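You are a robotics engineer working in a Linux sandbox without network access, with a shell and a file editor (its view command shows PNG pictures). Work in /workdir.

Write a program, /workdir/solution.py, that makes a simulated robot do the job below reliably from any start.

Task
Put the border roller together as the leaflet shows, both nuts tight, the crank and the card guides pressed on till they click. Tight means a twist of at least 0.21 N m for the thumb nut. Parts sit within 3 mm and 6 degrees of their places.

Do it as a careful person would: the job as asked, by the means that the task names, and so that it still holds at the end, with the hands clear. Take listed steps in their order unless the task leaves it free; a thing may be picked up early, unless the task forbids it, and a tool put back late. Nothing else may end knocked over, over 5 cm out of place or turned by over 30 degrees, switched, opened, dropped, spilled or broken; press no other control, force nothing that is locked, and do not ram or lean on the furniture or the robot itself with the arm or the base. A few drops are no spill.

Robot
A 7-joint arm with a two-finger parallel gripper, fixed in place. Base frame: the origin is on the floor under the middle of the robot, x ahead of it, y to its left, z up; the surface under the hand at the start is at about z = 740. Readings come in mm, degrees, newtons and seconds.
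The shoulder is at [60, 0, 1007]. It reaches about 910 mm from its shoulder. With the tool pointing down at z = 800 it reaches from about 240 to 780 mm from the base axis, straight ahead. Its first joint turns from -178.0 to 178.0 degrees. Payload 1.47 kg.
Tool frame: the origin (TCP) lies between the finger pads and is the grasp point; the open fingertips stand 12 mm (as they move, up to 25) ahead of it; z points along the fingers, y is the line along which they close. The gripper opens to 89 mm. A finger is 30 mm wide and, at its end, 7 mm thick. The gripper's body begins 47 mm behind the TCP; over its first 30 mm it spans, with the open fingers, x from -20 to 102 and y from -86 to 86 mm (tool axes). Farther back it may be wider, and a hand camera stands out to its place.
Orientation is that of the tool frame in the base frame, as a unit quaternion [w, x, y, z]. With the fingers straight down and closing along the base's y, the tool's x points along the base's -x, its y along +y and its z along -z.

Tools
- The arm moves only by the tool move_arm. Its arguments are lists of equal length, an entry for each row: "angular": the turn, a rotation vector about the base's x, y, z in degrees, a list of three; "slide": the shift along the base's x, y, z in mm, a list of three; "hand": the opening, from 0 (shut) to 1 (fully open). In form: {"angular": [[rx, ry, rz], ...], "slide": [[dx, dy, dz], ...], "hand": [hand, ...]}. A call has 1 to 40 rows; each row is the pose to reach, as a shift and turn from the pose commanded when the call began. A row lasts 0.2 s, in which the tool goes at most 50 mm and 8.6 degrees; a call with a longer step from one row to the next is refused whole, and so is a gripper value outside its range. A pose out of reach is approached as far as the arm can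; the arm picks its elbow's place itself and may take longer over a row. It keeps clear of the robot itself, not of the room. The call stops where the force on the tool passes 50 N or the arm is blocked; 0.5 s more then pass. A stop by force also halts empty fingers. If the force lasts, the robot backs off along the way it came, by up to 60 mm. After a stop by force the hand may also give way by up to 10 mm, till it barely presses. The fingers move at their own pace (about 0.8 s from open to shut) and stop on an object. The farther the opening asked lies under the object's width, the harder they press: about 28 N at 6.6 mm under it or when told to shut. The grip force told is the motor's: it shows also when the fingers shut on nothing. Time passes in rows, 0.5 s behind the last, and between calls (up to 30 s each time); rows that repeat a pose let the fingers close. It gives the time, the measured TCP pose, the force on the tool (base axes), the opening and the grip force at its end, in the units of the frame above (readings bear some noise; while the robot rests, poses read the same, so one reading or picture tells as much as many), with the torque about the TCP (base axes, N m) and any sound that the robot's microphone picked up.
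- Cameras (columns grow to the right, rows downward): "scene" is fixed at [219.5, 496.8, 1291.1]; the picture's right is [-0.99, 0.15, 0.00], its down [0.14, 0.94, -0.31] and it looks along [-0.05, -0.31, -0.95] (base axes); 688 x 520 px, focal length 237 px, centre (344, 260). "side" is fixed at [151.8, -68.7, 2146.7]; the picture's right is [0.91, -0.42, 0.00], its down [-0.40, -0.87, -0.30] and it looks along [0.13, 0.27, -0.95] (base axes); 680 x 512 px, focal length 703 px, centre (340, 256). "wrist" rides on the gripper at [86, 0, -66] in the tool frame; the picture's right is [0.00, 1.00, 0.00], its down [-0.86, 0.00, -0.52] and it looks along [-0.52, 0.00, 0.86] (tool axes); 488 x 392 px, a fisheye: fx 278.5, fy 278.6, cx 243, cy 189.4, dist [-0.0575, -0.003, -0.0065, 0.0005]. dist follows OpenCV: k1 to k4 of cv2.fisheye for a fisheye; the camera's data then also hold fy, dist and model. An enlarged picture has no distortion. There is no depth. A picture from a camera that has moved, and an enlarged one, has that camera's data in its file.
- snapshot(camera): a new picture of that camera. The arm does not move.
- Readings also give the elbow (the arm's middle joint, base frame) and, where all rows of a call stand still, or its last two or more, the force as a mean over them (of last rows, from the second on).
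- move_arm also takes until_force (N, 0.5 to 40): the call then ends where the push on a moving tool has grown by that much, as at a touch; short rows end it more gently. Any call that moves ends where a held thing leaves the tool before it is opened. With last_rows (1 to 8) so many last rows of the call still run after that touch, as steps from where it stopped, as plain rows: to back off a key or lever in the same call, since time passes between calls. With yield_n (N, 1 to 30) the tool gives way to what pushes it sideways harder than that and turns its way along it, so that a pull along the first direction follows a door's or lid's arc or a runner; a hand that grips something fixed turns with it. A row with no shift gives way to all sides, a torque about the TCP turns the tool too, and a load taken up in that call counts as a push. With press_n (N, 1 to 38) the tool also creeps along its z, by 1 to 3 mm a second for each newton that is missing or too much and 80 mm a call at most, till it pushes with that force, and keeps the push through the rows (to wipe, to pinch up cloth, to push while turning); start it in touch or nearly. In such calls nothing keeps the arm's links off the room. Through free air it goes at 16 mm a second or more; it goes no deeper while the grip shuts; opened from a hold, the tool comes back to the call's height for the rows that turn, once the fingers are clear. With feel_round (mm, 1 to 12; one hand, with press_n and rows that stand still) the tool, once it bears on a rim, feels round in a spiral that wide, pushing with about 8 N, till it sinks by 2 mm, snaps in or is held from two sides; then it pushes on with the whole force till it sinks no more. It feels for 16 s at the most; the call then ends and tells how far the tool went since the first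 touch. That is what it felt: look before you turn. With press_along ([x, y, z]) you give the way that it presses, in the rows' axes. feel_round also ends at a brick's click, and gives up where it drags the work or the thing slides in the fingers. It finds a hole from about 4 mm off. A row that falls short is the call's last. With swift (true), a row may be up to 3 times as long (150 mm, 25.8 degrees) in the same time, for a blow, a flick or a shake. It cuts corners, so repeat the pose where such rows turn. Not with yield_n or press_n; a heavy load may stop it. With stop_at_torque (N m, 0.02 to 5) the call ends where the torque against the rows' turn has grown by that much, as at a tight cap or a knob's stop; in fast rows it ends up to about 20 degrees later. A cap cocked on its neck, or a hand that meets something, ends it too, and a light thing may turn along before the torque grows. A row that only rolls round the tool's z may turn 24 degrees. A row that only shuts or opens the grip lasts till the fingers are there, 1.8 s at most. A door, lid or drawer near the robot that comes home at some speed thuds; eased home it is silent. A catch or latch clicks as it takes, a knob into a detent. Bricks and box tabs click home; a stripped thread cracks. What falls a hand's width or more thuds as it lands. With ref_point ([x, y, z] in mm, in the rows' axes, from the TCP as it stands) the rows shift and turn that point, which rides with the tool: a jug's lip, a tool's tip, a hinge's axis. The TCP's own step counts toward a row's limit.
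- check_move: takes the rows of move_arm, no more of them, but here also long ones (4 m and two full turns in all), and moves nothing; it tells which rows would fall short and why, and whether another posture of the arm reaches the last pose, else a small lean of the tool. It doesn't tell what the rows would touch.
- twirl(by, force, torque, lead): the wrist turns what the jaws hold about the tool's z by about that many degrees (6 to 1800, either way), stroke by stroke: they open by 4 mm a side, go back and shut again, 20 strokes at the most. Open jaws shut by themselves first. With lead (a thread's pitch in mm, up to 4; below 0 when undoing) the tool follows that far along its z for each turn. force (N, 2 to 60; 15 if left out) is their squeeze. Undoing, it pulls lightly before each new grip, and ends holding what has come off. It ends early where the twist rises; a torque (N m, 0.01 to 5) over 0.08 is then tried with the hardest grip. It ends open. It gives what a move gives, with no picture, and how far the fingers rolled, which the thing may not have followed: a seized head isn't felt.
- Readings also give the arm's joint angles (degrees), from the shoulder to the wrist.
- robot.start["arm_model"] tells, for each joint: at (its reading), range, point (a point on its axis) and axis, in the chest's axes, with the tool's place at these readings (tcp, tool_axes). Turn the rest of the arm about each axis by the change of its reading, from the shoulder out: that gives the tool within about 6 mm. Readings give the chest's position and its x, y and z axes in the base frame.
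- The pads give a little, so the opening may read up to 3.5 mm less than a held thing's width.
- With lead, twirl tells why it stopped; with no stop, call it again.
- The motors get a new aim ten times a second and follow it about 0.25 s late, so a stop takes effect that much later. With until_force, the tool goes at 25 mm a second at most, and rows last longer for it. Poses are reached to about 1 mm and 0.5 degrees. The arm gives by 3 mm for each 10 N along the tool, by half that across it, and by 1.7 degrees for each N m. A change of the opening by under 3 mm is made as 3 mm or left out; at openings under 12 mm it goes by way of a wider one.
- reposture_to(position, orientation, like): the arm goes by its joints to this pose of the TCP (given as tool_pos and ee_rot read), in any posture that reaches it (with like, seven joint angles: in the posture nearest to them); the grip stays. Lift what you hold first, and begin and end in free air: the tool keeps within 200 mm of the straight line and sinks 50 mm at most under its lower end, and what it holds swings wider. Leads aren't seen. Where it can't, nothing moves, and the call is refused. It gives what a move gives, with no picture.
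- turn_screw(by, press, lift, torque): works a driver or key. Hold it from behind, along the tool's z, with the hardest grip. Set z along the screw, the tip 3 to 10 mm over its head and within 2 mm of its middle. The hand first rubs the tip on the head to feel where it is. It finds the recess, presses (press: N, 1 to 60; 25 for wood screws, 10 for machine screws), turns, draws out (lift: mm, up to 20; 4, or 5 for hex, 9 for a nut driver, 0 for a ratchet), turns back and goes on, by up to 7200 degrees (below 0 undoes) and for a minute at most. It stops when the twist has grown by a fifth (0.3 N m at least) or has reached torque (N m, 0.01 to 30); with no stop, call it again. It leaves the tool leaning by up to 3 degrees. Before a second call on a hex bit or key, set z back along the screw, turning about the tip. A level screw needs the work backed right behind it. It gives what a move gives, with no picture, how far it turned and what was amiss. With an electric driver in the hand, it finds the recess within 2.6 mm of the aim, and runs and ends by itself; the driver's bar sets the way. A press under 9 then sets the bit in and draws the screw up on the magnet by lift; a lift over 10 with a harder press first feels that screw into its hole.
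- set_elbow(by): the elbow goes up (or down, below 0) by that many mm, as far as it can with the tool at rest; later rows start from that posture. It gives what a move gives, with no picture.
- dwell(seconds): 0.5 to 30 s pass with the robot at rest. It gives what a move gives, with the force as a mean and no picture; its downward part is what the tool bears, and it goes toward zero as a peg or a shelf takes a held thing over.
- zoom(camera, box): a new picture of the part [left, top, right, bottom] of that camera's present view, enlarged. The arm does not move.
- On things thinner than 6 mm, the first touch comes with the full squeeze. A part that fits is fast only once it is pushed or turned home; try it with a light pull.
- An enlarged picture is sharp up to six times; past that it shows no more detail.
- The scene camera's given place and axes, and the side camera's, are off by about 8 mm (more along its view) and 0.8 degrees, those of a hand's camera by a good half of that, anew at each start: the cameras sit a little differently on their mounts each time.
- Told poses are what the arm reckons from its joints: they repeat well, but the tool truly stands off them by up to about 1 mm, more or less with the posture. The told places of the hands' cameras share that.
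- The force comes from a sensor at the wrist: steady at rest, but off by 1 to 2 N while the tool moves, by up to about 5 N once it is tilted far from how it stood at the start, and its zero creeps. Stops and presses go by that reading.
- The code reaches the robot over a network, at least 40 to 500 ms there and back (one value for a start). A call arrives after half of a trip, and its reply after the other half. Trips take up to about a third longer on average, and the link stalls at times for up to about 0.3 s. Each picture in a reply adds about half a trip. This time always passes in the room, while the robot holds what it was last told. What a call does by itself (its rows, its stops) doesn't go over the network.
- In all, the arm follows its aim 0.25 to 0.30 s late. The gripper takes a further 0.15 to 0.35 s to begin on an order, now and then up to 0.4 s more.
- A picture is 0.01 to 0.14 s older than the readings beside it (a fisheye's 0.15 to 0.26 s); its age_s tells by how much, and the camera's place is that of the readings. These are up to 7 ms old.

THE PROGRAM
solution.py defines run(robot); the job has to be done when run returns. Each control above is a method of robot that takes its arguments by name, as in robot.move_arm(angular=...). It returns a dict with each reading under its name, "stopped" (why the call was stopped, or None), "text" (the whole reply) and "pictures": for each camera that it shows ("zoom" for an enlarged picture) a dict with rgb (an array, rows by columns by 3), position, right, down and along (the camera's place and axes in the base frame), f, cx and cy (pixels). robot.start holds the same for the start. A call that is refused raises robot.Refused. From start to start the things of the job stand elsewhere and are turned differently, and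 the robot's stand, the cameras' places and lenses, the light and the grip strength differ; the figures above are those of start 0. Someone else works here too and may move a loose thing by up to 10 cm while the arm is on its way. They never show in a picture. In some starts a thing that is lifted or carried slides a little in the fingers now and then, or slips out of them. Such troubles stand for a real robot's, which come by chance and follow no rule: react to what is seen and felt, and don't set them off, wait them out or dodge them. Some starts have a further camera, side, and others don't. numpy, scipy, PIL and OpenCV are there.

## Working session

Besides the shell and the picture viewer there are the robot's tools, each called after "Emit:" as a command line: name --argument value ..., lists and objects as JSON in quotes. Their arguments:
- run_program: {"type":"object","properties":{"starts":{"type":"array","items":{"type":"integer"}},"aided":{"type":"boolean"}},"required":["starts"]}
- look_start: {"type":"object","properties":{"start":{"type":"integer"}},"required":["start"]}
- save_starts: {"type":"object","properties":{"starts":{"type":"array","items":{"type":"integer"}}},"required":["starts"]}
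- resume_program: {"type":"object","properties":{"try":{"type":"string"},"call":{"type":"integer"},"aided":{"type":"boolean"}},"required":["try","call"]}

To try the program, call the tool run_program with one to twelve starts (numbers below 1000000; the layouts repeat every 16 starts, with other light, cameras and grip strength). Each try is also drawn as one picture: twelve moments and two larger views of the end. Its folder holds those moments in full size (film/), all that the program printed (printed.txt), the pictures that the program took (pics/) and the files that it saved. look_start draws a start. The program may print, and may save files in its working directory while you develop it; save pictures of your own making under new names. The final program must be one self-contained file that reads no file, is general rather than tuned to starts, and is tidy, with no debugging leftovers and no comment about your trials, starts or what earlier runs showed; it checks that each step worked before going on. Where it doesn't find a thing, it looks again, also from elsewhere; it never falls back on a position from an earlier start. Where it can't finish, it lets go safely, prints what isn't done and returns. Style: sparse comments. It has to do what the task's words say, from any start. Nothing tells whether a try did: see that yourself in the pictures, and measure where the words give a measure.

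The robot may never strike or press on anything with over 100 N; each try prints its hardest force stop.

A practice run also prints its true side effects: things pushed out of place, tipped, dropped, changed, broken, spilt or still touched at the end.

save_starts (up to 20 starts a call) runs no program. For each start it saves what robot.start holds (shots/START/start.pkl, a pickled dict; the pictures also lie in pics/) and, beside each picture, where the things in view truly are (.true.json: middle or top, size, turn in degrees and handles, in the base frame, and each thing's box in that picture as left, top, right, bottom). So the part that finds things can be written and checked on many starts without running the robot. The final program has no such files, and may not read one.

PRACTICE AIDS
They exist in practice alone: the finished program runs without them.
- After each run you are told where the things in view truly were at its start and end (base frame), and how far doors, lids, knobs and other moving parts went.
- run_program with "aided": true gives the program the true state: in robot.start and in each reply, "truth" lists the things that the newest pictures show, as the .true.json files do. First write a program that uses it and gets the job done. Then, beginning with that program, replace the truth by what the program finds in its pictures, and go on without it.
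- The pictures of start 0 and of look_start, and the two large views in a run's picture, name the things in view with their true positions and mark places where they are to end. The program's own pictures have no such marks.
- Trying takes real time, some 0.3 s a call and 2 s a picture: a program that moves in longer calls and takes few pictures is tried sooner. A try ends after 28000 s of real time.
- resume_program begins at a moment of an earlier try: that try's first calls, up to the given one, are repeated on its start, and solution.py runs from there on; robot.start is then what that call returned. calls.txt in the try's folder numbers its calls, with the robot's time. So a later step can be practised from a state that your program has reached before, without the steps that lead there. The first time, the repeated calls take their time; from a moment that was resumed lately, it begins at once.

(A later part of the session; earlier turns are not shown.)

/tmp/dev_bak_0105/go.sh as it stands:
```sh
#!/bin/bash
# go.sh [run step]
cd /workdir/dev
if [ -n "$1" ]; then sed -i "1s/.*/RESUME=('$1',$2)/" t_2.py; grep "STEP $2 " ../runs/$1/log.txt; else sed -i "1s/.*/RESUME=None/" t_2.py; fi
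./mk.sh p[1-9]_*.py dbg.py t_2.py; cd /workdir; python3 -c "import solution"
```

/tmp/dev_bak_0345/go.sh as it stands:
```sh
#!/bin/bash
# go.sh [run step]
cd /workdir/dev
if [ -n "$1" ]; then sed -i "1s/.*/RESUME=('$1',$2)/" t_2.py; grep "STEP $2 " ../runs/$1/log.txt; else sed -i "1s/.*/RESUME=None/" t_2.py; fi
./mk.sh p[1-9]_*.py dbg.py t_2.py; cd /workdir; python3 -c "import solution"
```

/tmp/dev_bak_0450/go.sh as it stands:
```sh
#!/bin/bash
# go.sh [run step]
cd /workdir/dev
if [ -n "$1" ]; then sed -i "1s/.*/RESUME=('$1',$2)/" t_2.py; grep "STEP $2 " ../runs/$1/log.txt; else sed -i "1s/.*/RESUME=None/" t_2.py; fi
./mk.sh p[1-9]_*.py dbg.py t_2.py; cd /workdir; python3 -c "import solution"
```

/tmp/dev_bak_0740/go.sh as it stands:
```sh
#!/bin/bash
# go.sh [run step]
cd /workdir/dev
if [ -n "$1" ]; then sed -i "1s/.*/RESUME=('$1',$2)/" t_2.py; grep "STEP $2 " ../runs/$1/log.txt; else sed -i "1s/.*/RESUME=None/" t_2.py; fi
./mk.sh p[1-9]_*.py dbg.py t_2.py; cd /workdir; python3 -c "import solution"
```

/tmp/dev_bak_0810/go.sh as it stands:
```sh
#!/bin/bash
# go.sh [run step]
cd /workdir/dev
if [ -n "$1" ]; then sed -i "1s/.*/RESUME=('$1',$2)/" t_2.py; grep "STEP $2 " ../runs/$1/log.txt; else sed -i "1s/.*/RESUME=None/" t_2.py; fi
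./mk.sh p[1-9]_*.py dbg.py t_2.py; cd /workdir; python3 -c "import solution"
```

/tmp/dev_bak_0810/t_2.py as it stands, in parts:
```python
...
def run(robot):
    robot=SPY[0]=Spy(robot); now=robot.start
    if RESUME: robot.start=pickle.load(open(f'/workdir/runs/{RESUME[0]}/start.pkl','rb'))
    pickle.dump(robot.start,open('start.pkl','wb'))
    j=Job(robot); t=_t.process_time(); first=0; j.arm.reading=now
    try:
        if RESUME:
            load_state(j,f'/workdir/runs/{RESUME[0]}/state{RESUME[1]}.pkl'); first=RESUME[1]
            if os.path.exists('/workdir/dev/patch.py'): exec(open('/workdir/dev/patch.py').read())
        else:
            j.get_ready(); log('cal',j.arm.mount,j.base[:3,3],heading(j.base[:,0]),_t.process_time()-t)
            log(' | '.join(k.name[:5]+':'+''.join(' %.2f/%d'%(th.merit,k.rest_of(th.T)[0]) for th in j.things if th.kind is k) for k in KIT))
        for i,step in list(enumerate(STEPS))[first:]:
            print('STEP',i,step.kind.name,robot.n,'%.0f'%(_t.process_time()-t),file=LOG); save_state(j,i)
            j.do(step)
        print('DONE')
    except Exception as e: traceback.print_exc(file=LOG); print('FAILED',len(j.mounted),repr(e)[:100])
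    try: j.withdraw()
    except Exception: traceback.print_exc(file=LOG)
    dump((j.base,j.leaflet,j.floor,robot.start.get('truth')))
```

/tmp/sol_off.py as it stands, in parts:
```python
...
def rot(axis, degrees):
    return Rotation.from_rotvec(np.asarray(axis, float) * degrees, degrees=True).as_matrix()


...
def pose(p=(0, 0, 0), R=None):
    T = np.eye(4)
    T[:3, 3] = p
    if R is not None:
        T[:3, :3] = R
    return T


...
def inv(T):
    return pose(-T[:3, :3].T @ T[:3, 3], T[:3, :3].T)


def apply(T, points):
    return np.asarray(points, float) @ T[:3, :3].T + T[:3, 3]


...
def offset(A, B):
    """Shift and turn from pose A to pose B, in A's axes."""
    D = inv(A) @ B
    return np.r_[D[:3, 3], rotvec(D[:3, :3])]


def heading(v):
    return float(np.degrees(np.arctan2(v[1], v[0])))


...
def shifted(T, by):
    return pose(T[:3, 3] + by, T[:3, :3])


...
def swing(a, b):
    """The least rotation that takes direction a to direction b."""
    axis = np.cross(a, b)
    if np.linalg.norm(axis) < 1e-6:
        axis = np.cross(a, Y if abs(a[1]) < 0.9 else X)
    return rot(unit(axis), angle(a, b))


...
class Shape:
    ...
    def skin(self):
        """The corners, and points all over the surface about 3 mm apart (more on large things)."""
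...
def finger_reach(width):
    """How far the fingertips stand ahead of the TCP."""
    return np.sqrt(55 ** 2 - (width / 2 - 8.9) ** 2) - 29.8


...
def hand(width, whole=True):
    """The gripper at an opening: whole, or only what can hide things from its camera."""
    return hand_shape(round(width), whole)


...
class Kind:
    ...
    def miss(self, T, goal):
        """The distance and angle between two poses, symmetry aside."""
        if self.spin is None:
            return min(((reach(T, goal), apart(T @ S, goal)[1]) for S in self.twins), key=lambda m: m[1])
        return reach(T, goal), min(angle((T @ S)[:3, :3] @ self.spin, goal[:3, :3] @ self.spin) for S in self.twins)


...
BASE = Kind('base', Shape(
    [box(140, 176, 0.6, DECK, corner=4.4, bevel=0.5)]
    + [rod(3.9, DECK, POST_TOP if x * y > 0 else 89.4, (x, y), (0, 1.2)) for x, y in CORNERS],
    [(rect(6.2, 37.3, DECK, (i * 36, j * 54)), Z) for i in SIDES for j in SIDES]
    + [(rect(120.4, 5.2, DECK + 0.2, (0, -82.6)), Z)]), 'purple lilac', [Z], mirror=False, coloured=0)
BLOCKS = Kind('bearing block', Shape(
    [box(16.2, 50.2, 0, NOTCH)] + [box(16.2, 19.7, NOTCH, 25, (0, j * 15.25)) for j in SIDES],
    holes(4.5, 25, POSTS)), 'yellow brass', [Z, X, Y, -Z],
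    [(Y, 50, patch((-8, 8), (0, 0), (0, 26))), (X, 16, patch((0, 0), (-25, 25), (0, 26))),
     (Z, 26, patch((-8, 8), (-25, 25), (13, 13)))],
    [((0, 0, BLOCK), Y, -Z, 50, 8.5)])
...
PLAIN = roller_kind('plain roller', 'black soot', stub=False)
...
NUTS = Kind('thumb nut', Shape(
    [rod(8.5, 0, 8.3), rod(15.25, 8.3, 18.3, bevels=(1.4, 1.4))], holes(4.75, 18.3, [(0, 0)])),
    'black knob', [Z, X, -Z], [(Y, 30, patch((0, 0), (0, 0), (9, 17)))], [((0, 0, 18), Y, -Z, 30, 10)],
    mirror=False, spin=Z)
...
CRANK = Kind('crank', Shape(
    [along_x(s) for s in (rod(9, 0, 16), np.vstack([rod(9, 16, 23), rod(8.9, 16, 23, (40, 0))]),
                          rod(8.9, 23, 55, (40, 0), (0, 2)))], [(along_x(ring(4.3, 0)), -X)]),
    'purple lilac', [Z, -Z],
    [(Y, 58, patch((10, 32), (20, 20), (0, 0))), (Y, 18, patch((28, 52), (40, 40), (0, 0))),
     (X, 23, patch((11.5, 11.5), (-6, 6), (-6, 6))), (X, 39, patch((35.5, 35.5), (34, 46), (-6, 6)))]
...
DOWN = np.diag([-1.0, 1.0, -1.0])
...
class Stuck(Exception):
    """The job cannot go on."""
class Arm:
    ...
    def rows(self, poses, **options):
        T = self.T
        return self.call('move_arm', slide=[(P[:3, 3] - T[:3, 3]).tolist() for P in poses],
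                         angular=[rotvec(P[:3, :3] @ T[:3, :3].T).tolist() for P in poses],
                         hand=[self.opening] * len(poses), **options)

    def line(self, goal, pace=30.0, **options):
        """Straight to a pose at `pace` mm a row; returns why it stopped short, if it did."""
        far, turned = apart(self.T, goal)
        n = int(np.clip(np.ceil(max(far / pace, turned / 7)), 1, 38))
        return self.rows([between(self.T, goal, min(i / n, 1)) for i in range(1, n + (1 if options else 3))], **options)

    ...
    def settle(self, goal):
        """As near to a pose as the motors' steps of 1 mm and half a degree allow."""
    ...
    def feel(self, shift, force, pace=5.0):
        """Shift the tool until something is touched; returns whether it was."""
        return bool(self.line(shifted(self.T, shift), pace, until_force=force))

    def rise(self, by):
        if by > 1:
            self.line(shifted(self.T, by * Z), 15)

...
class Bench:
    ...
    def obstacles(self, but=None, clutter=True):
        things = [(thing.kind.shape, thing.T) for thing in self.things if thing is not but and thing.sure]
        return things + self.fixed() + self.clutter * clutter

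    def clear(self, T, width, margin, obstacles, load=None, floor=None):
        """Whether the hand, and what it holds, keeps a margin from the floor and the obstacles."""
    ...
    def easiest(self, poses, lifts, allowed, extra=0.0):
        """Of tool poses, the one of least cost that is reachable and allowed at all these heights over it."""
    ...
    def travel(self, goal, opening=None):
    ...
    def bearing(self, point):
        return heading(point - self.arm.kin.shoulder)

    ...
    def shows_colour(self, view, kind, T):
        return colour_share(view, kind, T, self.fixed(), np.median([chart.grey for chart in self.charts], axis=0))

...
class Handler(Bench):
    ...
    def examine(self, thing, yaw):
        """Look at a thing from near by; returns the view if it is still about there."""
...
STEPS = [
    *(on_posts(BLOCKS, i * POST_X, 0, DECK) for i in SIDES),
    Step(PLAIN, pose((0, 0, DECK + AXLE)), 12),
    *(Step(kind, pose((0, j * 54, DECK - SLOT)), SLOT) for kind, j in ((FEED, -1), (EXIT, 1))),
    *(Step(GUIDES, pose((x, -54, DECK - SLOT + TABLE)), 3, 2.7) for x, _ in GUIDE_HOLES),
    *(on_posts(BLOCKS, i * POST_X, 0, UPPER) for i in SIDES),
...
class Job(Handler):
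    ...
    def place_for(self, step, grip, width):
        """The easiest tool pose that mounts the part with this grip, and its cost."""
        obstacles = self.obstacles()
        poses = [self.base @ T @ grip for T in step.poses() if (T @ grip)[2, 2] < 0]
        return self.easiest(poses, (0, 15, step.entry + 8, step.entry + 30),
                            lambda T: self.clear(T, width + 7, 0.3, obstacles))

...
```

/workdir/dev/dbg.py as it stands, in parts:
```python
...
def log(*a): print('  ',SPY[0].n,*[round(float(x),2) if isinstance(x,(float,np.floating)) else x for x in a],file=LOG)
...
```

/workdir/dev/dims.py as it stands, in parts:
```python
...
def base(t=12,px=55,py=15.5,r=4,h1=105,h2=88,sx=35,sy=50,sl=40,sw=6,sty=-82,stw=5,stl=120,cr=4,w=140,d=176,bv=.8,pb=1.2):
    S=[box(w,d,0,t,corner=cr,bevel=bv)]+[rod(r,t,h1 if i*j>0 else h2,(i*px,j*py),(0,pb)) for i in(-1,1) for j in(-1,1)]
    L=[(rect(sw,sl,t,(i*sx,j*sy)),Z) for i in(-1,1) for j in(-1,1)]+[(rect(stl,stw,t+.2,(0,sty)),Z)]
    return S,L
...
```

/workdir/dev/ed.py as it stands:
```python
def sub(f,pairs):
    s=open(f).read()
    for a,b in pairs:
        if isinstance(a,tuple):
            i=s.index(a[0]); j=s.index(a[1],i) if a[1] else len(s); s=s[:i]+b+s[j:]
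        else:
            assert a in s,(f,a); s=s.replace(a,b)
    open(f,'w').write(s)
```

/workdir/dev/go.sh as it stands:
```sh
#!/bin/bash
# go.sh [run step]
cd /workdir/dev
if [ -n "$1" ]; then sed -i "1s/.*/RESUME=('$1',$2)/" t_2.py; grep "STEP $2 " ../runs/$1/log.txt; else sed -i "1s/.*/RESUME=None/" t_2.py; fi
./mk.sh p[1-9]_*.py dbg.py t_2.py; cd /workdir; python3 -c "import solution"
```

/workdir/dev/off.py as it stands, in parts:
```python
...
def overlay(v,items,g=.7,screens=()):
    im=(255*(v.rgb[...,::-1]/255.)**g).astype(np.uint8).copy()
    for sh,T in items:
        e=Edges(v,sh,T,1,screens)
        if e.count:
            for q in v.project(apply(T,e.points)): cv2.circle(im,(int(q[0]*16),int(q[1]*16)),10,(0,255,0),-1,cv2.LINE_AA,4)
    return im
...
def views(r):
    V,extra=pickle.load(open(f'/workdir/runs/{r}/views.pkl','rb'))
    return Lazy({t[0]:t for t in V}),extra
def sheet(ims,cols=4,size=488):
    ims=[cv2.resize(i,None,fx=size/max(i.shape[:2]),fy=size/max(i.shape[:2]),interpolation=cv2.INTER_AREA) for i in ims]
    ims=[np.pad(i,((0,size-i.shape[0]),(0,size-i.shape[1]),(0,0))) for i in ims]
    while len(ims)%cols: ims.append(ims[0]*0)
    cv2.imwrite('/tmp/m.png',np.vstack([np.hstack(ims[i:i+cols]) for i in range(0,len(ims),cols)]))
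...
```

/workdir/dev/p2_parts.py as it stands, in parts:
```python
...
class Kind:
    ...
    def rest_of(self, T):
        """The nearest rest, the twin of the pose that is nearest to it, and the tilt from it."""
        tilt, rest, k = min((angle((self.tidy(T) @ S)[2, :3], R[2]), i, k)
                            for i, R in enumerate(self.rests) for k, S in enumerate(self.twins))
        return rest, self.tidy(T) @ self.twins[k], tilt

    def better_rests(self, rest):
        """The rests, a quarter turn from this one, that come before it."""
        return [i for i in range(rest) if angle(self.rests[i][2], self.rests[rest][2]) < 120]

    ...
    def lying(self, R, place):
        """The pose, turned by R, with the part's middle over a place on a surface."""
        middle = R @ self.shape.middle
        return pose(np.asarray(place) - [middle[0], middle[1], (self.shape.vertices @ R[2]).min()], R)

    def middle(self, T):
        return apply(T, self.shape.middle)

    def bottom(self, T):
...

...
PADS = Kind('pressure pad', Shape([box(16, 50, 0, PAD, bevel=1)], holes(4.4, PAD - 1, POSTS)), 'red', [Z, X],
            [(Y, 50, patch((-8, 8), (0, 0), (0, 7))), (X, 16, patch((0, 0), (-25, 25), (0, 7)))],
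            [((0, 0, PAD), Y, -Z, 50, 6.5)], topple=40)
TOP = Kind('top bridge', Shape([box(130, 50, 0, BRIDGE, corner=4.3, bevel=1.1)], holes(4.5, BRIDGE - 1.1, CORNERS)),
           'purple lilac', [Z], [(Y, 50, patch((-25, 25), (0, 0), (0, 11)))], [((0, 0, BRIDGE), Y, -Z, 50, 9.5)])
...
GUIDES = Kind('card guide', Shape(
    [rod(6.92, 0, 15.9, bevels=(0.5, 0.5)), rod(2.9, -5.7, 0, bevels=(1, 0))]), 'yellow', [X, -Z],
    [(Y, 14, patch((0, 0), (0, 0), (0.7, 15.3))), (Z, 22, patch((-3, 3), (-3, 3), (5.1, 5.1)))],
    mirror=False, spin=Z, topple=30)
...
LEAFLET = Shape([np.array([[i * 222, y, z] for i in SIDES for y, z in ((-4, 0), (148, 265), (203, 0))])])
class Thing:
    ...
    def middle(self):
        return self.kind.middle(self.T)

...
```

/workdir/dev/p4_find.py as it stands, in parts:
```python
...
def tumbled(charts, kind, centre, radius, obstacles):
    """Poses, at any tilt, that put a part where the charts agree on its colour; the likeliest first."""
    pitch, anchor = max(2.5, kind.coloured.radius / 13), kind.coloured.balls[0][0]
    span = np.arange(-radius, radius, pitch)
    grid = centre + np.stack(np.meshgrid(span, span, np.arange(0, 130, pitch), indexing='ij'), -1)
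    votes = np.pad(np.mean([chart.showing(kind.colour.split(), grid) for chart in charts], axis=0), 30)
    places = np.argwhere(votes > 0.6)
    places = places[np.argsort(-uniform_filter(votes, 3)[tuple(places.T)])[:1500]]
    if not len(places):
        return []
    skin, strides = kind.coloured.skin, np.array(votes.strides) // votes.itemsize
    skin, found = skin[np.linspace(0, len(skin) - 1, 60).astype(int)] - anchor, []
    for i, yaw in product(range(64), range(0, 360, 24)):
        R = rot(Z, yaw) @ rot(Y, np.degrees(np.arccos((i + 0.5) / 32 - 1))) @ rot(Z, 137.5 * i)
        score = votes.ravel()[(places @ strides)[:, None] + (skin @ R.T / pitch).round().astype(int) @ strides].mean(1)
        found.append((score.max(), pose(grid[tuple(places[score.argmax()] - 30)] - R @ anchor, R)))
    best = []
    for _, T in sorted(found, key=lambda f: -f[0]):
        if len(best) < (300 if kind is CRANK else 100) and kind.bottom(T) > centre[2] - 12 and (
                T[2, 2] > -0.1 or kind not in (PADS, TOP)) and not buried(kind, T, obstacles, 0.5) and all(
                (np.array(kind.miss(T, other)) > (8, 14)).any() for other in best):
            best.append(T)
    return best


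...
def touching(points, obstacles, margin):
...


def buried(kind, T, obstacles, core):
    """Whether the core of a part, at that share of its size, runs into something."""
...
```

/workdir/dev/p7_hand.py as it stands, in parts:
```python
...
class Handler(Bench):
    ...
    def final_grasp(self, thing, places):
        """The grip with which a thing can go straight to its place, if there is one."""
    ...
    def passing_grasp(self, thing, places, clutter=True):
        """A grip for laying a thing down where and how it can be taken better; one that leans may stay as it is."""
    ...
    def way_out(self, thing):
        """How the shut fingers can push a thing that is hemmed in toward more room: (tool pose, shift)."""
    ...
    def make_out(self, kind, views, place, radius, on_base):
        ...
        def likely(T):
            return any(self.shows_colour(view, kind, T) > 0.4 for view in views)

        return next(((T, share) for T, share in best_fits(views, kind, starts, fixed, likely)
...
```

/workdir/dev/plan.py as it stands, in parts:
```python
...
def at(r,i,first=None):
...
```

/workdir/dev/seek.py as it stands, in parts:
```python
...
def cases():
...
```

```bash
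cd /workdir/dev; cat > /tmp/a.py <<'E'
import sys; sys.path.insert(0,'/workdir/dev')
from seek import *
C=[c for c in cases() if c[0]=='032_start110']
V,_=views('032_start110')
sheet([overlay(V[n],[(PLAIN.shape,c[3])],1) for c in C for n in c[2]],3,400)
E
OMP_NUM_THREADS=1 python3 /tmp/a.py; sed -n '/STEP 2/,/STEP 3/p' ../runs/032_start110/log.txt | cut -c1-200
```

```text
STEP 2 plain roller 101 34
   145 stray 0.52 [341.69 503.   757.78] (0, 0.2501461349769766)
   166 stray 0.78 [407.48 614.21 785.12] (0, 54.11936149625593)
   169 examine plain roller [0.34] (0, 0.0) [341.83 501.87 758.67]
   175 examine plain roller [0.56] (0, 54.41973084608747) [409.23 610.11 779.3 ]
   205 examine plain roller [0.83, 0.83] (0, 8.913658556096819e-06) [398.66 230.03 766.13]
   210 take True lean 0 0.93 [-0.09  0.19 -0.16 -2.02 -0.    0.04] [398.58 229.83 765.97]
   212 gripped 25.3 [ 0.03 -0.14  0.18  0.22 -0.35  0.19]
   218 held [-0.11 -0.15  0.12  0.    0.26 -0.21] 0.95 [-0.07 -0.15  0.07  0.    0.35 -0.22]
   219 base 0.76 [-0.   -0.3  -0.05 -0.01  0.01 -0.01]
   220 hover 0 [-0.45 -0.22 -0.    0.    0.26 -0.18]
   221 seat 0.43 [ 0.   0.  -0.4] []
   224 sits None 0.88 0.94 [ 0.02 -0.01  0.99] 0.35
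STEP 3 feed table 224 134
```

View /tmp/m.png

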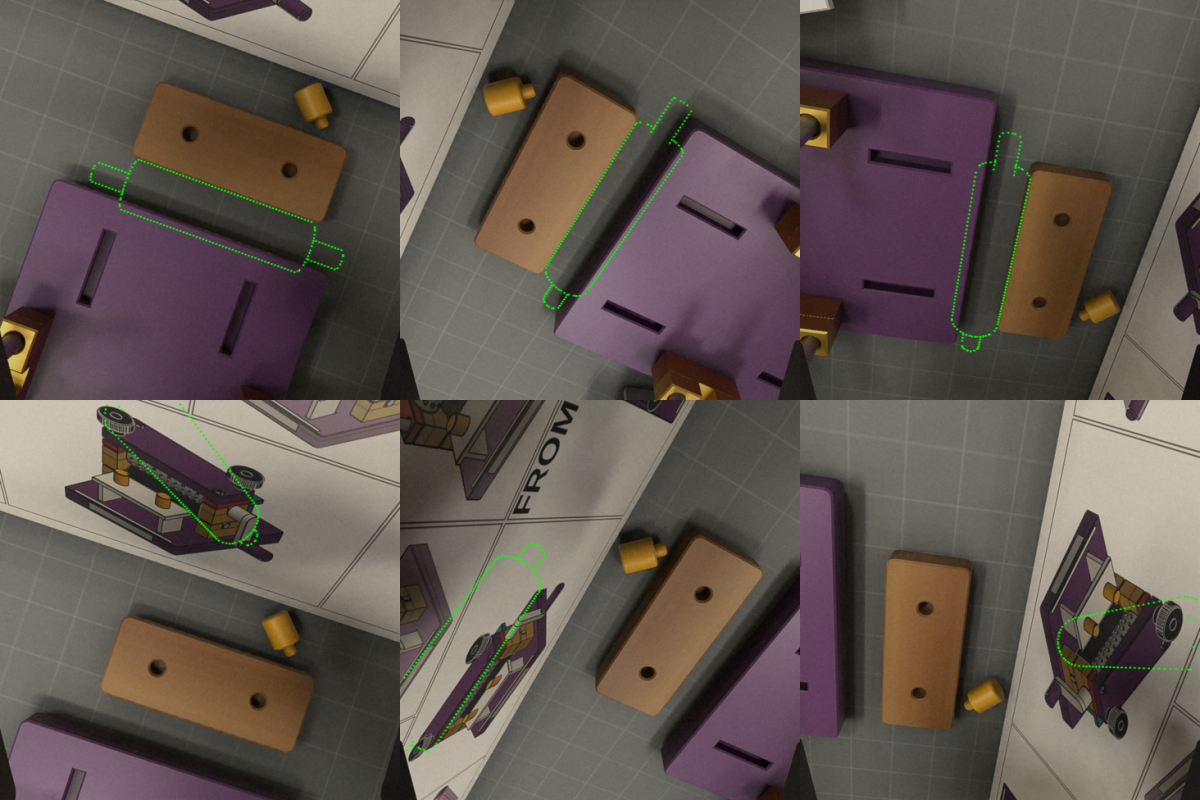

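```bash
cd /workdir/dev; cat > /tmp/e.py <<'E'
import sys; sys.path.insert(0,'/workdir/dev')
from ed import sub
sub('/workdir/dev/p7_hand.py',[('''            return any(self.shows_colour(view, kind, T) > 0.4 for view in views)
''','''            return kind.right_way_up(T) and any(self.shows_colour(view, kind, T) > 0.4 for view in views)
''')])
sub('/workdir/dev/p4_find.py',[('''kind.bottom(T) > centre[2] - 12 and (
                T[2, 2] > -0.1 or kind not in (PADS, TOP)) and not buried(kind, T, obstacles, 0.5) and all(
''','''kind.bottom(T) > centre[2] - 12 and (
                kind.right_way_up(T) and not buried(kind, T, obstacles, 0.5)) and all(
''')])
sub('/workdir/dev/p2_parts.py',[('''    def better_rests(''','''    def right_way_up(self, T):
        """Parts that are alike on both faces are always taken to lie face up."""
        return T[2, 2] > -0.1 or self not in (PADS, TOP)

    def better_rests(''')])
E
python3 /tmp/e.py; cat > fuzz.py <<'E'
import sys; sys.path.insert(0,'/workdir/dev')
from plan import *
RUNS=[f'045_start{s}' for s in (184,188,189,190,192,193,194,196,197,200)]+[f'040_start{s}' for s in (160,163,166,167,171,173)]
def chain(b,th,places):
    out=''
    for _ in range(9):
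        if b.final_grasp(th,places): return out+'F'
        g=b.passing_grasp(th,places)
        if g is None:
            p=b.way_out(th) if out.count('n')+out.count('d')<4 else None
            if p is not None:
                th.T=shifted(th.T,p[1]); out+='n'; continue
            p=b.way_off(th) if hasattr(b,'way_off') and out.count('n')+out.count('d')<4 else None
            if p is not None:
                th.T=shifted(th.T,p[1]*(0.5 if th.kind.spin is not None else 1)); out+='d'; continue
            g=b.passing_grasp(th,places,clutter=False)
            if g is None: return out+'X'
            out+='c'
        th.T=g.to@inv(g.tool)@th.T; k=th.kind
        if k.topple and not any(c.isdigit() for c in out): T=(th.T if k is GUIDES else k.rest_of(th.T)[1]); th.T=k.lying(swing(T[:3,:3]@k.rests[0][2],Z)@T[:3,:3],[*th.middle[:2],b.floor])
        out+=str(th.kind.rest_of(th.T)[0])
    return out+'L'
def make(seed):
    rng=np.random.default_rng(seed); r=RUNS[seed%len(RUNS)]; i=int(rng.choice(list(range(16))+[5,6,5,6,13,14,2]))
    b=at(r,i); step=STEPS[i]; kind=step.kind
    mine=[t for t in b.things if t.kind is kind]
    if not mine: return None
    th=max(mine,key=lambda t:t.merit); obs=b.obstacles(th); start=th.middle
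    for _ in range(300):
        rest=0 if rng.random()<.6 else int(rng.integers(len(kind.rests)))
        yaw=heading(b.leaflet[:,0])+(rng.uniform(0,360) if rng.random()<.5 else 90*rng.integers(4)+rng.normal()*4)
        p=(start if rng.random()<.6 else b.base[:3,3])+np.r_[rng.normal(size=2)*70,0]; p[2]=b.floor
        T=kind.lying(rot(Z,yaw)@kind.rests[rest],p)
        x,y,_=apply(inv(b.leaflet),p)
        if abs(x)>340 or not -380<y<0 or touching(apply(T,kind.shape.skin),obs,2): continue
        d=rot(Z,rng.uniform(0,360))@X
        for k in range(70):
            P=shifted(T,d*k)
            if touching(apply(P,kind.shape.skin),obs,0):
                lea=touching(apply(P,kind.shape.skin),[(LEAFLET,b.leaflet)],0)
                th.T=shifted(P,-d*1.0+(b.leaflet[:3,1]*3 if lea else 0)); return b,th,step,f'{seed} {r} s{i} {kind.name}{rest} {"leaflet" if lea else ""} {apply(inv(b.leaflet),th.middle)[:2].round()}'
def one(seed):
    cv2.setNumThreads(1); m=make(seed)
    if m is None: return ''
    b,th,step,name=m; t=time.time()
    c=chain(b,th,[b.place_for(step,*g)[1] for g in th.kind.grips])
    return f'{c:8s} {name} {time.time()-t:.0f}s'
if __name__=='__main__':
    seeds=range(int(sys.argv[2]),int(sys.argv[3])) if sys.argv[1]=='r' else map(int,sys.argv[1:])
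    with Pool(2) as p:
        for o in p.imap(one,seeds): print(o,flush=True)
E
OMP_NUM_THREADS=1 timeout 570 python3 fuzz.py r 0 200 > /tmp/fz0.txt; wc -l /tmp/fz0.txt; cut -c1-8 /tmp/fz0.txt | sort | uniq -c | sort -rn; grep -E '^\S*[XLc]' /tmp/fz0.txt
```

```text
140 /tmp/fz0.txt
     63 0F      
     41 F       
     11 n0F     
      8 X       
      4 00F     
      3 10F     
      2 nF      
      2 210F    
      1 nnnn0F  
      1 c0F     
      1 320F    
      1 20F     
      1 1F      
      1 0nnnnX  
X        2 045_start189 s6 card guide0  [  37. -125.] 16s
c0F      19 045_start190 s13 thumb nut1  [ 247. -358.] 20s
X        25 045_start200 s11 pressure pad0  [  60. -180.] 448s
X        37 045_start193 s3 feed table0  [  71. -189.] 18s
X        46 040_start171 s11 pressure pad0  [ -59. -201.] 15s
X        85 045_start193 s5 card guide0  [-102. -136.] 16s
X        106 040_start160 s12 top bridge0  [  44. -308.] 13s
X        119 045_start196 s9 dotted roller0  [  70. -132.] 15s
0nnnnX   123 040_start163 s0 bearing block2  [ -98. -221.] 44s
X        130 045_start189 s5 card guide0 leaflet [-122.   -6.] 18s
```

```bash
cd /workdir/dev; cat > fzpic.py <<'E'
import sys; sys.path.insert(0,'/workdir/dev')
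from fuzz import *
def pic(b,th,name,tools=()):
    im=np.full((480,480,3),255,np.uint8); L=inv(b.leaflet); c=apply(L,th.middle)[:2]
    def draw(sh,T,col,fill=True):
        for s in sorted(sh.solids,key=lambda s:apply(T,s)[:,2].max()):
            p=apply(L@T,s); q=((p[:,:2]-c)*[1.6,-1.6]+240).astype(np.int32); h=cv2.convexHull(q)
            if fill: cv2.fillConvexPoly(im,h,tuple(int(x*(1-min(p[:,2].max(),110)/200)) for x in col))
            cv2.polylines(im,[h],True,(0,0,0) if fill else col)
    for sh,T in sorted(b.obstacles(th),key=lambda o:o[0] is not BASE.shape): draw(sh,T,(120,180,230) if any(sh is c for c,_ in b.clutter) else (230,230,230))
    draw(th.kind.shape,th.T,(0,0,255))
    for T,w in tools: draw(hand(w),T,(0,160,0),False)
    cv2.putText(im,name,(2,14),0,.45,(200,0,0),1); return im
if __name__=='__main__':
    ims=[]
    for s in map(int,sys.argv[1:]):
        b,th,step,name=make(s); ims.append(pic(b,th,name))
    sheet(ims,5,380)
E
OMP_NUM_THREADS=1 python3 fzpic.py 2 19 25 37 46 85 106 119 123 130; grep -c leaflet /tmp/fz0.txt; grep leaflet /tmp/fz0.txt
```

```text
13
0F       4 045_start192 s5 card guide0 leaflet [139.  -5.] 1s
F        16 045_start184 s12 top bridge0 leaflet [-261.  -28.] 0s
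nF       31 040_start173 s12 top bridge0 leaflet [-245.   -9.] 2s
0F       44 040_start166 s15 crank0 leaflet [229. -25.] 2s
0F       53 045_start193 s6 card guide1 leaflet [-106.   -8.] 2s
20F      69 045_start193 s1 bearing block2 leaflet [-115.   -9.] 3s
0F       75 040_start163 s15 crank0 leaflet [252.  -2.] 1s
0F       98 045_start189 s7 bearing block0 leaflet [-154.  -26.] 2s
F        109 040_start167 s12 top bridge0 leaflet [-226.  -66.] 0s
0F       120 045_start197 s7 bearing block0 leaflet [-152.  -24.] 1s
F        129 045_start188 s12 top bridge0 leaflet [-205.  -67.] 0s
X        130 045_start189 s5 card guide0 leaflet [-122.   -6.] 18s
0F       131 045_start190 s10 pressure pad0 leaflet [-136.  -12.] 1s
```

View /tmp/m.png

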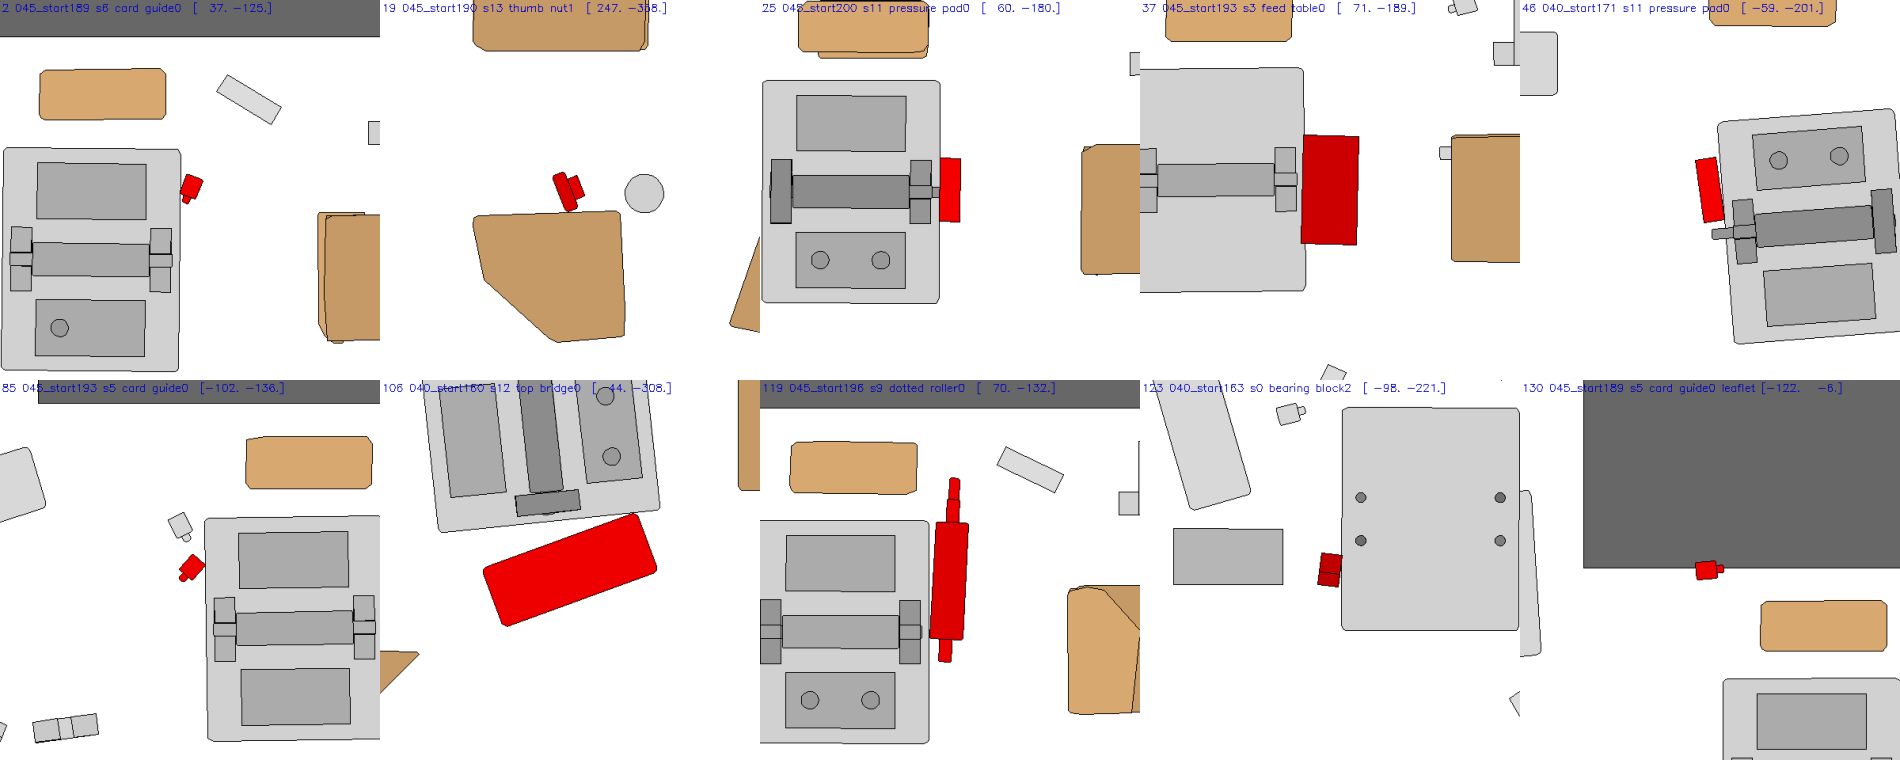

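```bash
cd /workdir/dev; ls patch* ; cat mk.sh; cat > patch.py <<'E'
arm=j.arm
for kind in (GUIDES,PADS,TOP,NUTS,BLOCKS,CRANK):
    th=max((t for t in j.things if t.kind is kind),key=lambda t:t.merit)
    if j.examine(th,j.bearing(th.middle)+180) is None: log('not there',kind.name); continue
    before=th.T; skin=apply(th.T,kind.shape.skin); top=skin[skin[:,2]>skin[:,2].max()-1.0]; aim=np.r_[top[:,:2].mean(0),skin[:,2].max()]
    obs=j.obstacles(th); done=False
    for yaw in (270,90,0,180):
        way=j.leaflet[:3,:3]@rot(Z,yaw)@X; shift=way*(16 if kind is GUIDES else 25)
        if any(touching(skin+shift*i/4,obs,-1) for i in range(1,5)): continue
        poses=[]
        for roll in range(0,360,90):
            for off in (0,-9,9):
                R=rot(Z,heading(way)+roll)@DOWN; poses.append(pose(aim+R[:,0]*off+Z*finger_reach(0),R))
        tool,_=j.easiest(poses,(0,35),lambda T:all(j.clear(shifted(T,shift*i/4),0,1,obs) for i in range(5)))
        if tool is None: continue
        j.travel(shifted(tool,35*Z),0); arm.settle(shifted(tool,35*Z))
        arm.feel(-28*Z,4); t1=arm.feel(-10*Z,3,1.5); log(kind.name,'touch',t1,offset(tool,arm.T),arm.force)
        s=arm.feel(shift,15); log('dragged',s,offset(tool,arm.T),arm.force)
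        arm.rise(60); th.T=shifted(before,shift*(.5 if kind is GUIDES else 1))
        v=j.examine(th,j.bearing(th.middle)+180)
        log('RESULT',kind.name,v is not None,shift,th.middle-kind.middle(before),kind.miss(th.T,before)); break
raise Stuck('test over')
E
./go.sh 045_start195 6
```

```text
#!/bin/bash
# mk.sh parts... -> solution.py
cd /workdir/dev; python3 - "$@" <<'P'
import sys
open('/workdir/solution.py','w').write('\n\n\n'.join(open(f).read().strip('\n') for f in sys.argv[1:])+'\n')
P
STEP 6 card guide 285 95ls: cannot access 'patch*': No such file or directory
```

Emit:
resume_program --try "045_start195" --call 285

```text
start 195: the program ran to its end; ended at 572 s after 1 calls; force stops 0; side effects: none; picture: runs/046_start195/film.png
truly, at the start (base frame, mm): roller base middle [399.0, 380.0, 798.0], turned -47.0 degrees; bearing block middle [476.0, 271.0, 759.0], turned -150.0 degrees; bearing block middle [235.0, 682.0, 759.0], turned -85.0 degrees; bearing block middle [42.0, 541.0, 759.0], turned 104.0 degrees; bearing block middle [221.0, 597.0, 759.0], turned 176.0 degrees; pressure pad middle [339.0, 214.0, 750.0], turned -15.0 degrees; pressure pad middle [526.0, -13.0, 750.0], turned -178.0 degrees; plain roller middle [534.0, 165.0, 766.0], turned 43.0 degrees; dotted roller middle [584.0, 199.0, 766.0], turned 43.0 degrees; feed table middle [269.0, 478.0, 766.0], turned -47.0 degrees; exit table middle [137.0, 640.0, 763.0], turned 126.0 degrees; top bridge middle [331.0, 566.0, 752.0], turned -122.0 degrees; card guide middle [385.0, 517.0, 753.0], turned -5.0 degrees; card guide middle [606.0, 340.0, 753.0], turned 151.0 degrees; thumb nut middle [701.0, 165.0, 755.0], turned -46.0 degrees; thumb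 nut middle [665.0, 211.0, 755.0], turned 132.0 degrees
truly, at the end (base frame, mm): roller base middle [399.0, 380.0, 798.0], turned -47.0 degrees; bearing block middle [437.0, 340.0, 777.0], turned -48.0 degrees; bearing block middle [235.0, 682.0, 759.0], turned -86.0 degrees; bearing block middle [42.0, 541.0, 759.0], turned 104.0 degrees; bearing block middle [362.0, 421.0, 777.0], turned -48.0 degrees; pressure pad middle [339.0, 214.0, 750.0], turned -15.0 degrees; pressure pad middle [526.0, -13.0, 750.0], turned -178.0 degrees; plain roller middle [400.0, 380.0, 785.0], turned -138.0 degrees; dotted roller middle [584.0, 199.0, 766.0], turned 43.0 degrees; feed table middle [360.0, 344.0, 777.0], turned -47.0 degrees; exit table middle [439.0, 416.0, 777.0], turned 133.0 degrees; top bridge middle [331.0, 566.0, 752.0], turned -122.0 degrees; card guide middle [344.0, 361.0, 803.0], turned -97.0 degrees; card guide middle [587.0, 429.0, 753.0], turned -138.0 degrees; thumb nut middle [701.0, 165.0, 755.0], turned -46.0 degrees; thumb nut middle [665.0, 211.0, 755.0], turned 132.0 degrees
FAILED 6 NameError("name 'kind' is not defined")
```

```bash
cd /workdir/dev; sed -i "s|exec(open('/workdir/dev/patch.py').read())|exec(open('/workdir/dev/patch.py').read(),{**globals(),'j':j})|" t_2.py; ./go.sh 045_start195 6
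```

```text
STEP 6 card guide 285 95
```

Emit:
resume_program --try "045_start195" --call 285

```text
start 195: the program ran to its end; ended at 759 s after 101 calls; force stops 0; side effects: none; picture: runs/047_start195/film.png
truly, at the start (base frame, mm): roller base middle [399.0, 380.0, 798.0], turned -47.0 degrees; bearing block middle [476.0, 271.0, 759.0], turned -150.0 degrees; bearing block middle [235.0, 682.0, 759.0], turned -85.0 degrees; bearing block middle [42.0, 541.0, 759.0], turned 104.0 degrees; bearing block middle [221.0, 597.0, 759.0], turned 176.0 degrees; pressure pad middle [339.0, 214.0, 750.0], turned -15.0 degrees; pressure pad middle [526.0, -13.0, 750.0], turned -178.0 degrees; plain roller middle [534.0, 165.0, 766.0], turned 43.0 degrees; dotted roller middle [584.0, 199.0, 766.0], turned 43.0 degrees; feed table middle [269.0, 478.0, 766.0], turned -47.0 degrees; exit table middle [137.0, 640.0, 763.0], turned 126.0 degrees; top bridge middle [331.0, 566.0, 752.0], turned -122.0 degrees; card guide middle [385.0, 517.0, 753.0], turned -5.0 degrees; card guide middle [606.0, 340.0, 753.0], turned 151.0 degrees; thumb nut middle [701.0, 165.0, 755.0], turned -46.0 degrees; thumb nut middle [665.0, 211.0, 755.0], turned 132.0 degrees
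truly, at the end (base frame, mm): roller base middle [399.0, 380.0, 798.0], turned -47.0 degrees; bearing block middle [437.0, 340.0, 777.0], turned -48.0 degrees; bearing block middle [235.0, 682.0, 759.0], turned -86.0 degrees; bearing block middle [42.0, 541.0, 759.0], turned 104.0 degrees; bearing block middle [362.0, 421.0, 777.0], turned -48.0 degrees; pressure pad middle [339.0, 214.0, 750.0], turned -15.0 degrees; pressure pad middle [526.0, -13.0, 750.0], turned -178.0 degrees; plain roller middle [400.0, 380.0, 785.0], turned -138.0 degrees; dotted roller middle [584.0, 199.0, 766.0], turned 43.0 degrees; feed table middle [360.0, 344.0, 777.0], turned -47.0 degrees; exit table middle [439.0, 416.0, 777.0], turned 133.0 degrees; top bridge middle [331.0, 566.0, 752.0], turned -122.0 degrees; card guide middle [344.0, 361.0, 803.0], turned -97.0 degrees; card guide middle [587.0, 429.0, 753.0], turned -138.0 degrees; thumb nut middle [701.0, 165.0, 755.0], turned -46.0 degrees; thumb nut middle [665.0, 211.0, 755.0], turned 132.0 degrees
FAILED 6 Stuck('test over')
```

```bash
cat /workdir/runs/047_start195/log.txt | cut -c1-200 | head -50
```

```text
   289 examine card guide [0.97, 0.97] (0, 5.915117333884395e-06) [587.09 429.26 752.74]
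   295 card guide touch True [-0.02 -0.22 -3.86  0.06 -0.15  0.02] [ 0.1 -0.4 -0.1]
   296 dragged False [ -0.07 -15.86  -4.46   0.21  -0.09   0.02] [ 0.6 -0.3  0.2]
   302 examine card guide [0.42, 1.0] (0, 1.0491346209810032e-05) [586.88 429.11 752.74]
   302 RESULT card guide True [-11.8  -10.81   0.  ] [-0.21 -0.15 -0.  ] (0.269770258414156, 0.14417818496498291)
   305 examine pressure pad [1.0, 1.0] (0, 2.6398040527968538e-05) [526.19 -13.42 749.82]
   312 pressure pad touch True [ 0.56 -0.22  0.1   0.05  0.1   0.13] [ 0.1 -0.1  0.4]
   313 dragged False [ 0.64 24.26 -0.3   0.05  0.1   0.13] [ 0.6 -0.4 -0.1]
   318 examine pressure pad [0.3, 1.0] (0, 1.9299817184270054e-05) [526.31 -13.14 749.83]
   318 RESULT pressure pad True [-18.44 -16.88   0.  ] [0.11 0.28 0.  ] (0.3018274641281468, 0.10714486749747773)
   322 examine top bridge [0.77, 0.57] (0, 8.781426157259118e-05) [331.16 566.06 751.83]
   330 top bridge touch True [ 0.72 -0.27  0.1   0.06 -0.15  0.02] [ 0.6 -0.4  0.9]
   331 dragged False [  0.65 -25.96   0.1    0.06  -0.15   0.02] [ 0.8 -0.2  0.4]
   336 examine top bridge [0.14, 0.92, 0.92] (0, 2.9103539443806935e-05) [331.44 566.19 751.83]
   336 RESULT top bridge True [-18.44 -16.88   0.  ] [0.28 0.13 0.  ] (0.31258080866031035, 0.0472865264556305)
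   340 examine thumb nut [0.94, 0.94] (0, 3.115981406865207e-05) [701.   164.64 754.97]
   345 thumb nut touch True [-0.01 -0.22  0.4   0.    0.    0.03] [ 0.4 -0.1  0.5]
   346 dragged False [-25.32   0.61   0.2   -0.15   0.07   0.03] [ 0.5 -0.3 -0.4]
   351 examine thumb nut [0.13, 0.91] (0, 5.122641877509565e-06) [701.06 164.55 754.97]
   351 RESULT thumb nut True [-18.44 -16.88   0.  ] [ 0.06 -0.09 -0.  ] (0.10702813359378179, 2.694464179159968e-05)
   356 examine bearing block [0.91, 0.91, 0.91] (0, 0.00016740713886375996) [235.07 681.08 758.32]
   363 bearing block touch True [ 0.68 -0.02 -1.5   0.36 -0.03  0.13] [ 0.6 -0.5  0.8]
   364 dragged False [  0.47 -25.71  -1.5    0.26   0.01   0.02] [ 0.7  0.  -0.2]
   369 examine bearing block [0.17, 0.96] (0, 0.0002566608876795751) [235.57 680.85 758.32]
   369 RESULT bearing block True [-18.44 -16.88   0.  ] [ 0.5  -0.23  0.  ] (0.5448365300639146, 0.09270372813109164)
   374 examine crank [0.52, 0.98] (0, 3.9486454260837795e-05) [654.62 278.51 754.78]
   380 crank touch True [ 0.53  0.33  0.    0.12 -0.32  0.18] [ 0.8 -0.2  0.8]
   381 dragged False [-25.18  -0.03  -0.1    0.12  -0.32   0.18] [ 0.6 -0.1 -0.5]
   385 examine crank [0.36, 0.98] (0, 5.2650913160604484e-05) [654.87 278.88 754.78]
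   385 RESULT crank True [-18.44 -16.88   0.  ] [0.25 0.37 0.  ] (0.4962437783589546, 0.0861775901865839)
Traceback (most recent call last):
  File "solution.py", line 2360, in run
    if os.path.exists('/workdir/dev/patch.py'): exec(open('/workdir/dev/patch.py').read(),{**globals(),'j':j})
                                                ~~~~^^^^^^^^^^^^^^^^^^^^^^^^^^^^^^^^^^^^^^^^^^^^^^^^^^^^^^^^^^
  File "<string>", line 22, in <module>
<run_path>.Stuck: test over
```

```bash
cd /workdir/dev; python3 - <<'E'
s=open('patch.py').read()
s=s.replace("s=arm.feel(shift,15); log","log('tool',inv(before)@arm.T); arm.rows([arm.T]*3,press_n=4,press_along=[0,0,-1]); log('pressed',offset(tool,arm.T),arm.force); s=arm.line(shifted(arm.T,shift),3,press_n=4,press_along=[0,0,-1]); log")
open('patch.py','w').write(s)
E
./go.sh 045_start195 6
```

```text
STEP 6 card guide 285 95
```

Emit:
resume_program --try "045_start195" --call 285

```text
start 195: the program ran to its end; ended at 761 s after 100 calls; force stops 0; side effects: none; picture: runs/048_start195/film.png
truly, at the start (base frame, mm): roller base middle [399.0, 380.0, 798.0], turned -47.0 degrees; bearing block middle [476.0, 271.0, 759.0], turned -150.0 degrees; bearing block middle [235.0, 682.0, 759.0], turned -85.0 degrees; bearing block middle [42.0, 541.0, 759.0], turned 104.0 degrees; bearing block middle [221.0, 597.0, 759.0], turned 176.0 degrees; pressure pad middle [339.0, 214.0, 750.0], turned -15.0 degrees; pressure pad middle [526.0, -13.0, 750.0], turned -178.0 degrees; plain roller middle [534.0, 165.0, 766.0], turned 43.0 degrees; dotted roller middle [584.0, 199.0, 766.0], turned 43.0 degrees; feed table middle [269.0, 478.0, 766.0], turned -47.0 degrees; exit table middle [137.0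, 640.0, 763.0], turned 126.0 degrees; top bridge middle [331.0, 566.0, 752.0], turned -122.0 degrees; card guide middle [385.0, 517.0, 753.0], turned -5.0 degrees; card guide middle [606.0, 340.0, 753.0], turned 151.0 degrees; thumb nut middle [701.0, 165.0, 755.0], turned -46.0 degrees; thumb nut middle [665.0, 211.0, 755.0], turned 132.0 degrees
truly, at the end (base frame, mm): roller base middle [399.0, 380.0, 798.0], turned -47.0 degrees; bearing block middle [437.0, 340.0, 777.0], turned -48.0 degrees; bearing block middle [235.0, 681.0, 759.0], turned -86.0 degrees; bearing block middle [42.0, 541.0, 759.0], turned 104.0 degrees; bearing block middle [362.0, 421.0, 777.0], turned -48.0 degrees; pressure pad middle [339.0, 214.0, 750.0], turned -15.0 degrees; pressure pad middle [520.0, -18.0, 750.0], turned -173.0 degrees; plain roller middle [400.0, 380.0, 785.0], turned -138.0 degrees; dotted roller middle [584.0, 199.0, 766.0], turned 43.0 degrees; feed table middle [360.0, 344.0, 777.0], turned -47.0 degrees; exit table middle [439.0, 416.0, 777.0], turned 133.0 degrees; top bridge middle [331.0, 566.0, 752.0], turned -122.0 degrees; card guide middle [344.0, 361.0, 803.0], turned -97.0 degrees; card guide middle [581.0, 424.0, 753.0], turned 42.0 degrees; thumb nut middle [701.0, 165.0, 755.0], turned -47.0 degrees; thumb nut middle [665.0, 211.0, 755.0], turned 132.0 degrees
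FAILED 6 Stuck('test over')
```

```bash
cat /workdir/runs/048_start195/log.txt | cut -c1-200 | grep -v examine | head -60
```

```text
   295 card guide touch True [ 0.27 -0.47 -2.96  0.    0.    0.13] [0.2 0.  0. ]
   295 tool [[ 0.   -0.   -1.   34.36]
 [-0.   -1.    0.    0.66]
 [-1.    0.   -0.   -1.85]
 [ 0.    0.    0.    1.  ]]
   296 pressed [ 0.33  0.8  -2.36 -0.77 -0.04  0.13] [-2.1 -1.5  3.7]
   297 dragged None [  0.44 -16.05   1.74  -0.05  -0.1    0.13] [-0.6 -0.6  3.7]
   303 RESULT card guide True [-11.8  -10.81   0.  ] [-5.73 -5.13  0.  ] (7.652537221656457, 0.41616855525254387)
   311 pressure pad touch True [ 0.4  -0.25  0.2   0.1  -0.05  0.02] [ 0.3 -0.2  0.4]
   311 tool [[ 0.65 -0.76  0.    0.97]
 [-0.76 -0.65  0.   -1.39]
 [-0.   -0.   -1.   32.28]
 [ 0.    0.    0.    1.  ]]
   312 pressed [ 0.47 -0.33  0.2   0.1  -0.05  0.02] [-1.6 -0.2  4.5]
   313 dragged None [ 0.57 26.21  0.8   0.1  -0.05  0.13] [-0.6 -0.3  3. ]
   318 RESULT pressure pad True [-18.44 -16.88   0.  ] [-5.84 -4.87  0.  ] (7.599672855916406, 4.463958002455693)
   328 top bridge touch True [-0.09  0.2   0.3   0.1  -0.05 -0.23] [ 0.5 -0.4  0.2]
   328 tool [[ 0.27  0.96 -0.    3.15]
 [ 0.96 -0.27 -0.    9.66]
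 [-0.   -0.   -1.   36.18]
 [ 0.    0.    0.    1.  ]]
   329 pressed [-0.08  0.34  0.3  -0.1   0.05 -0.23] [ 0.6 -0.3  4.2]
   330 dragged None [ -0.23 -23.93   0.2   -0.1    0.05  -0.23] [ 2.6 -0.8  7.7]
   335 RESULT top bridge True [-18.44 -16.88   0.  ] [ 0.12 -0.28  0.  ] (0.3050659437622427, 0.03996788704429583)
   345 thumb nut touch True [-0.25  0.05  0.4   0.11  0.04  0.18] [ 0.7 -0.1  0.5]
   345 tool [[ 0.73  0.68 -0.    5.91]
 [ 0.68 -0.73  0.    6.  ]
 [ 0.   -0.   -1.   42.38]
 [ 0.    0.    0.    1.  ]]
   346 pressed [-0.18  0.12  0.5   0.04 -0.11  0.18] [-1.3 -0.5  5. ]
   347 dragged None [-24.67   0.06   0.4   -0.08   0.21   0.18] [0.9 0.7 5. ]
   352 RESULT thumb nut True [-18.44 -16.88   0.  ] [-0.23  0.1  -0.  ] (0.2560789352445735, 2.4148365394514667e-06)
   362 bearing block touch True [ 0.44  0.52 -1.5   0.06 -0.15  0.13] [ 0.7 -0.3  0.5]
   362 tool [[ 0.79  0.61 -0.   -5.91]
 [ 0.61 -0.79 -0.   -5.35]
 [-0.   -0.   -1.   50.98]
 [ 0.    0.    0.    1.  ]]
   363 pressed [ 0.74  0.79 -1.5   0.    0.    0.13] [ 0.3 -2.   4.3]
   364 dragged None [  0.35 -24.1   -1.8   -0.1    0.05   0.13] [2.6 0.2 4.6]
   369 RESULT bearing block True [-18.44 -16.88   0.  ] [-0.64 -0.31  0.  ] (0.7094501558211792, 0.9042044506452819)
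   378 crank touch True [-0.2   0.19  0.1  -0.36 -0.02  0.18] [ 0.3 -0.2  1. ]
   378 tool [[ 0.01  1.    0.01 23.89]
 [ 1.   -0.01  0.   13.88]
 [ 0.    0.01 -1.   33.41]
 [ 0.    0.    0.    1.  ]]
   379 pressed [ 0.01  0.25  0.2  -0.36 -0.02  0.18] [-1.7 -1.5  4.7]
   380 dragged None [-22.16  -0.26   0.2   -0.57   0.52   0.18] [2.5 1.7 4.5]
   384 RESULT crank True [-18.44 -16.88   0.  ] [-4.98 -4.84  0.  ] (6.106185043624986, 1.7479648199607798)
Traceback (most recent call last):
  File "solution.py", line 2360, in run
    if os.path.exists('/workdir/dev/patch.py'): exec(open('/workdir/dev/patch.py').read(),{**globals(),'j':j})
                                                ~~~~^^^^^^^^^^^^^^^^^^^^^^^^^^^^^^^^^^^^^^^^^^^^^^^^^^^^^^^^^^
  File "<string>", line 22, in <module>
<run_path>.Stuck: test over
```

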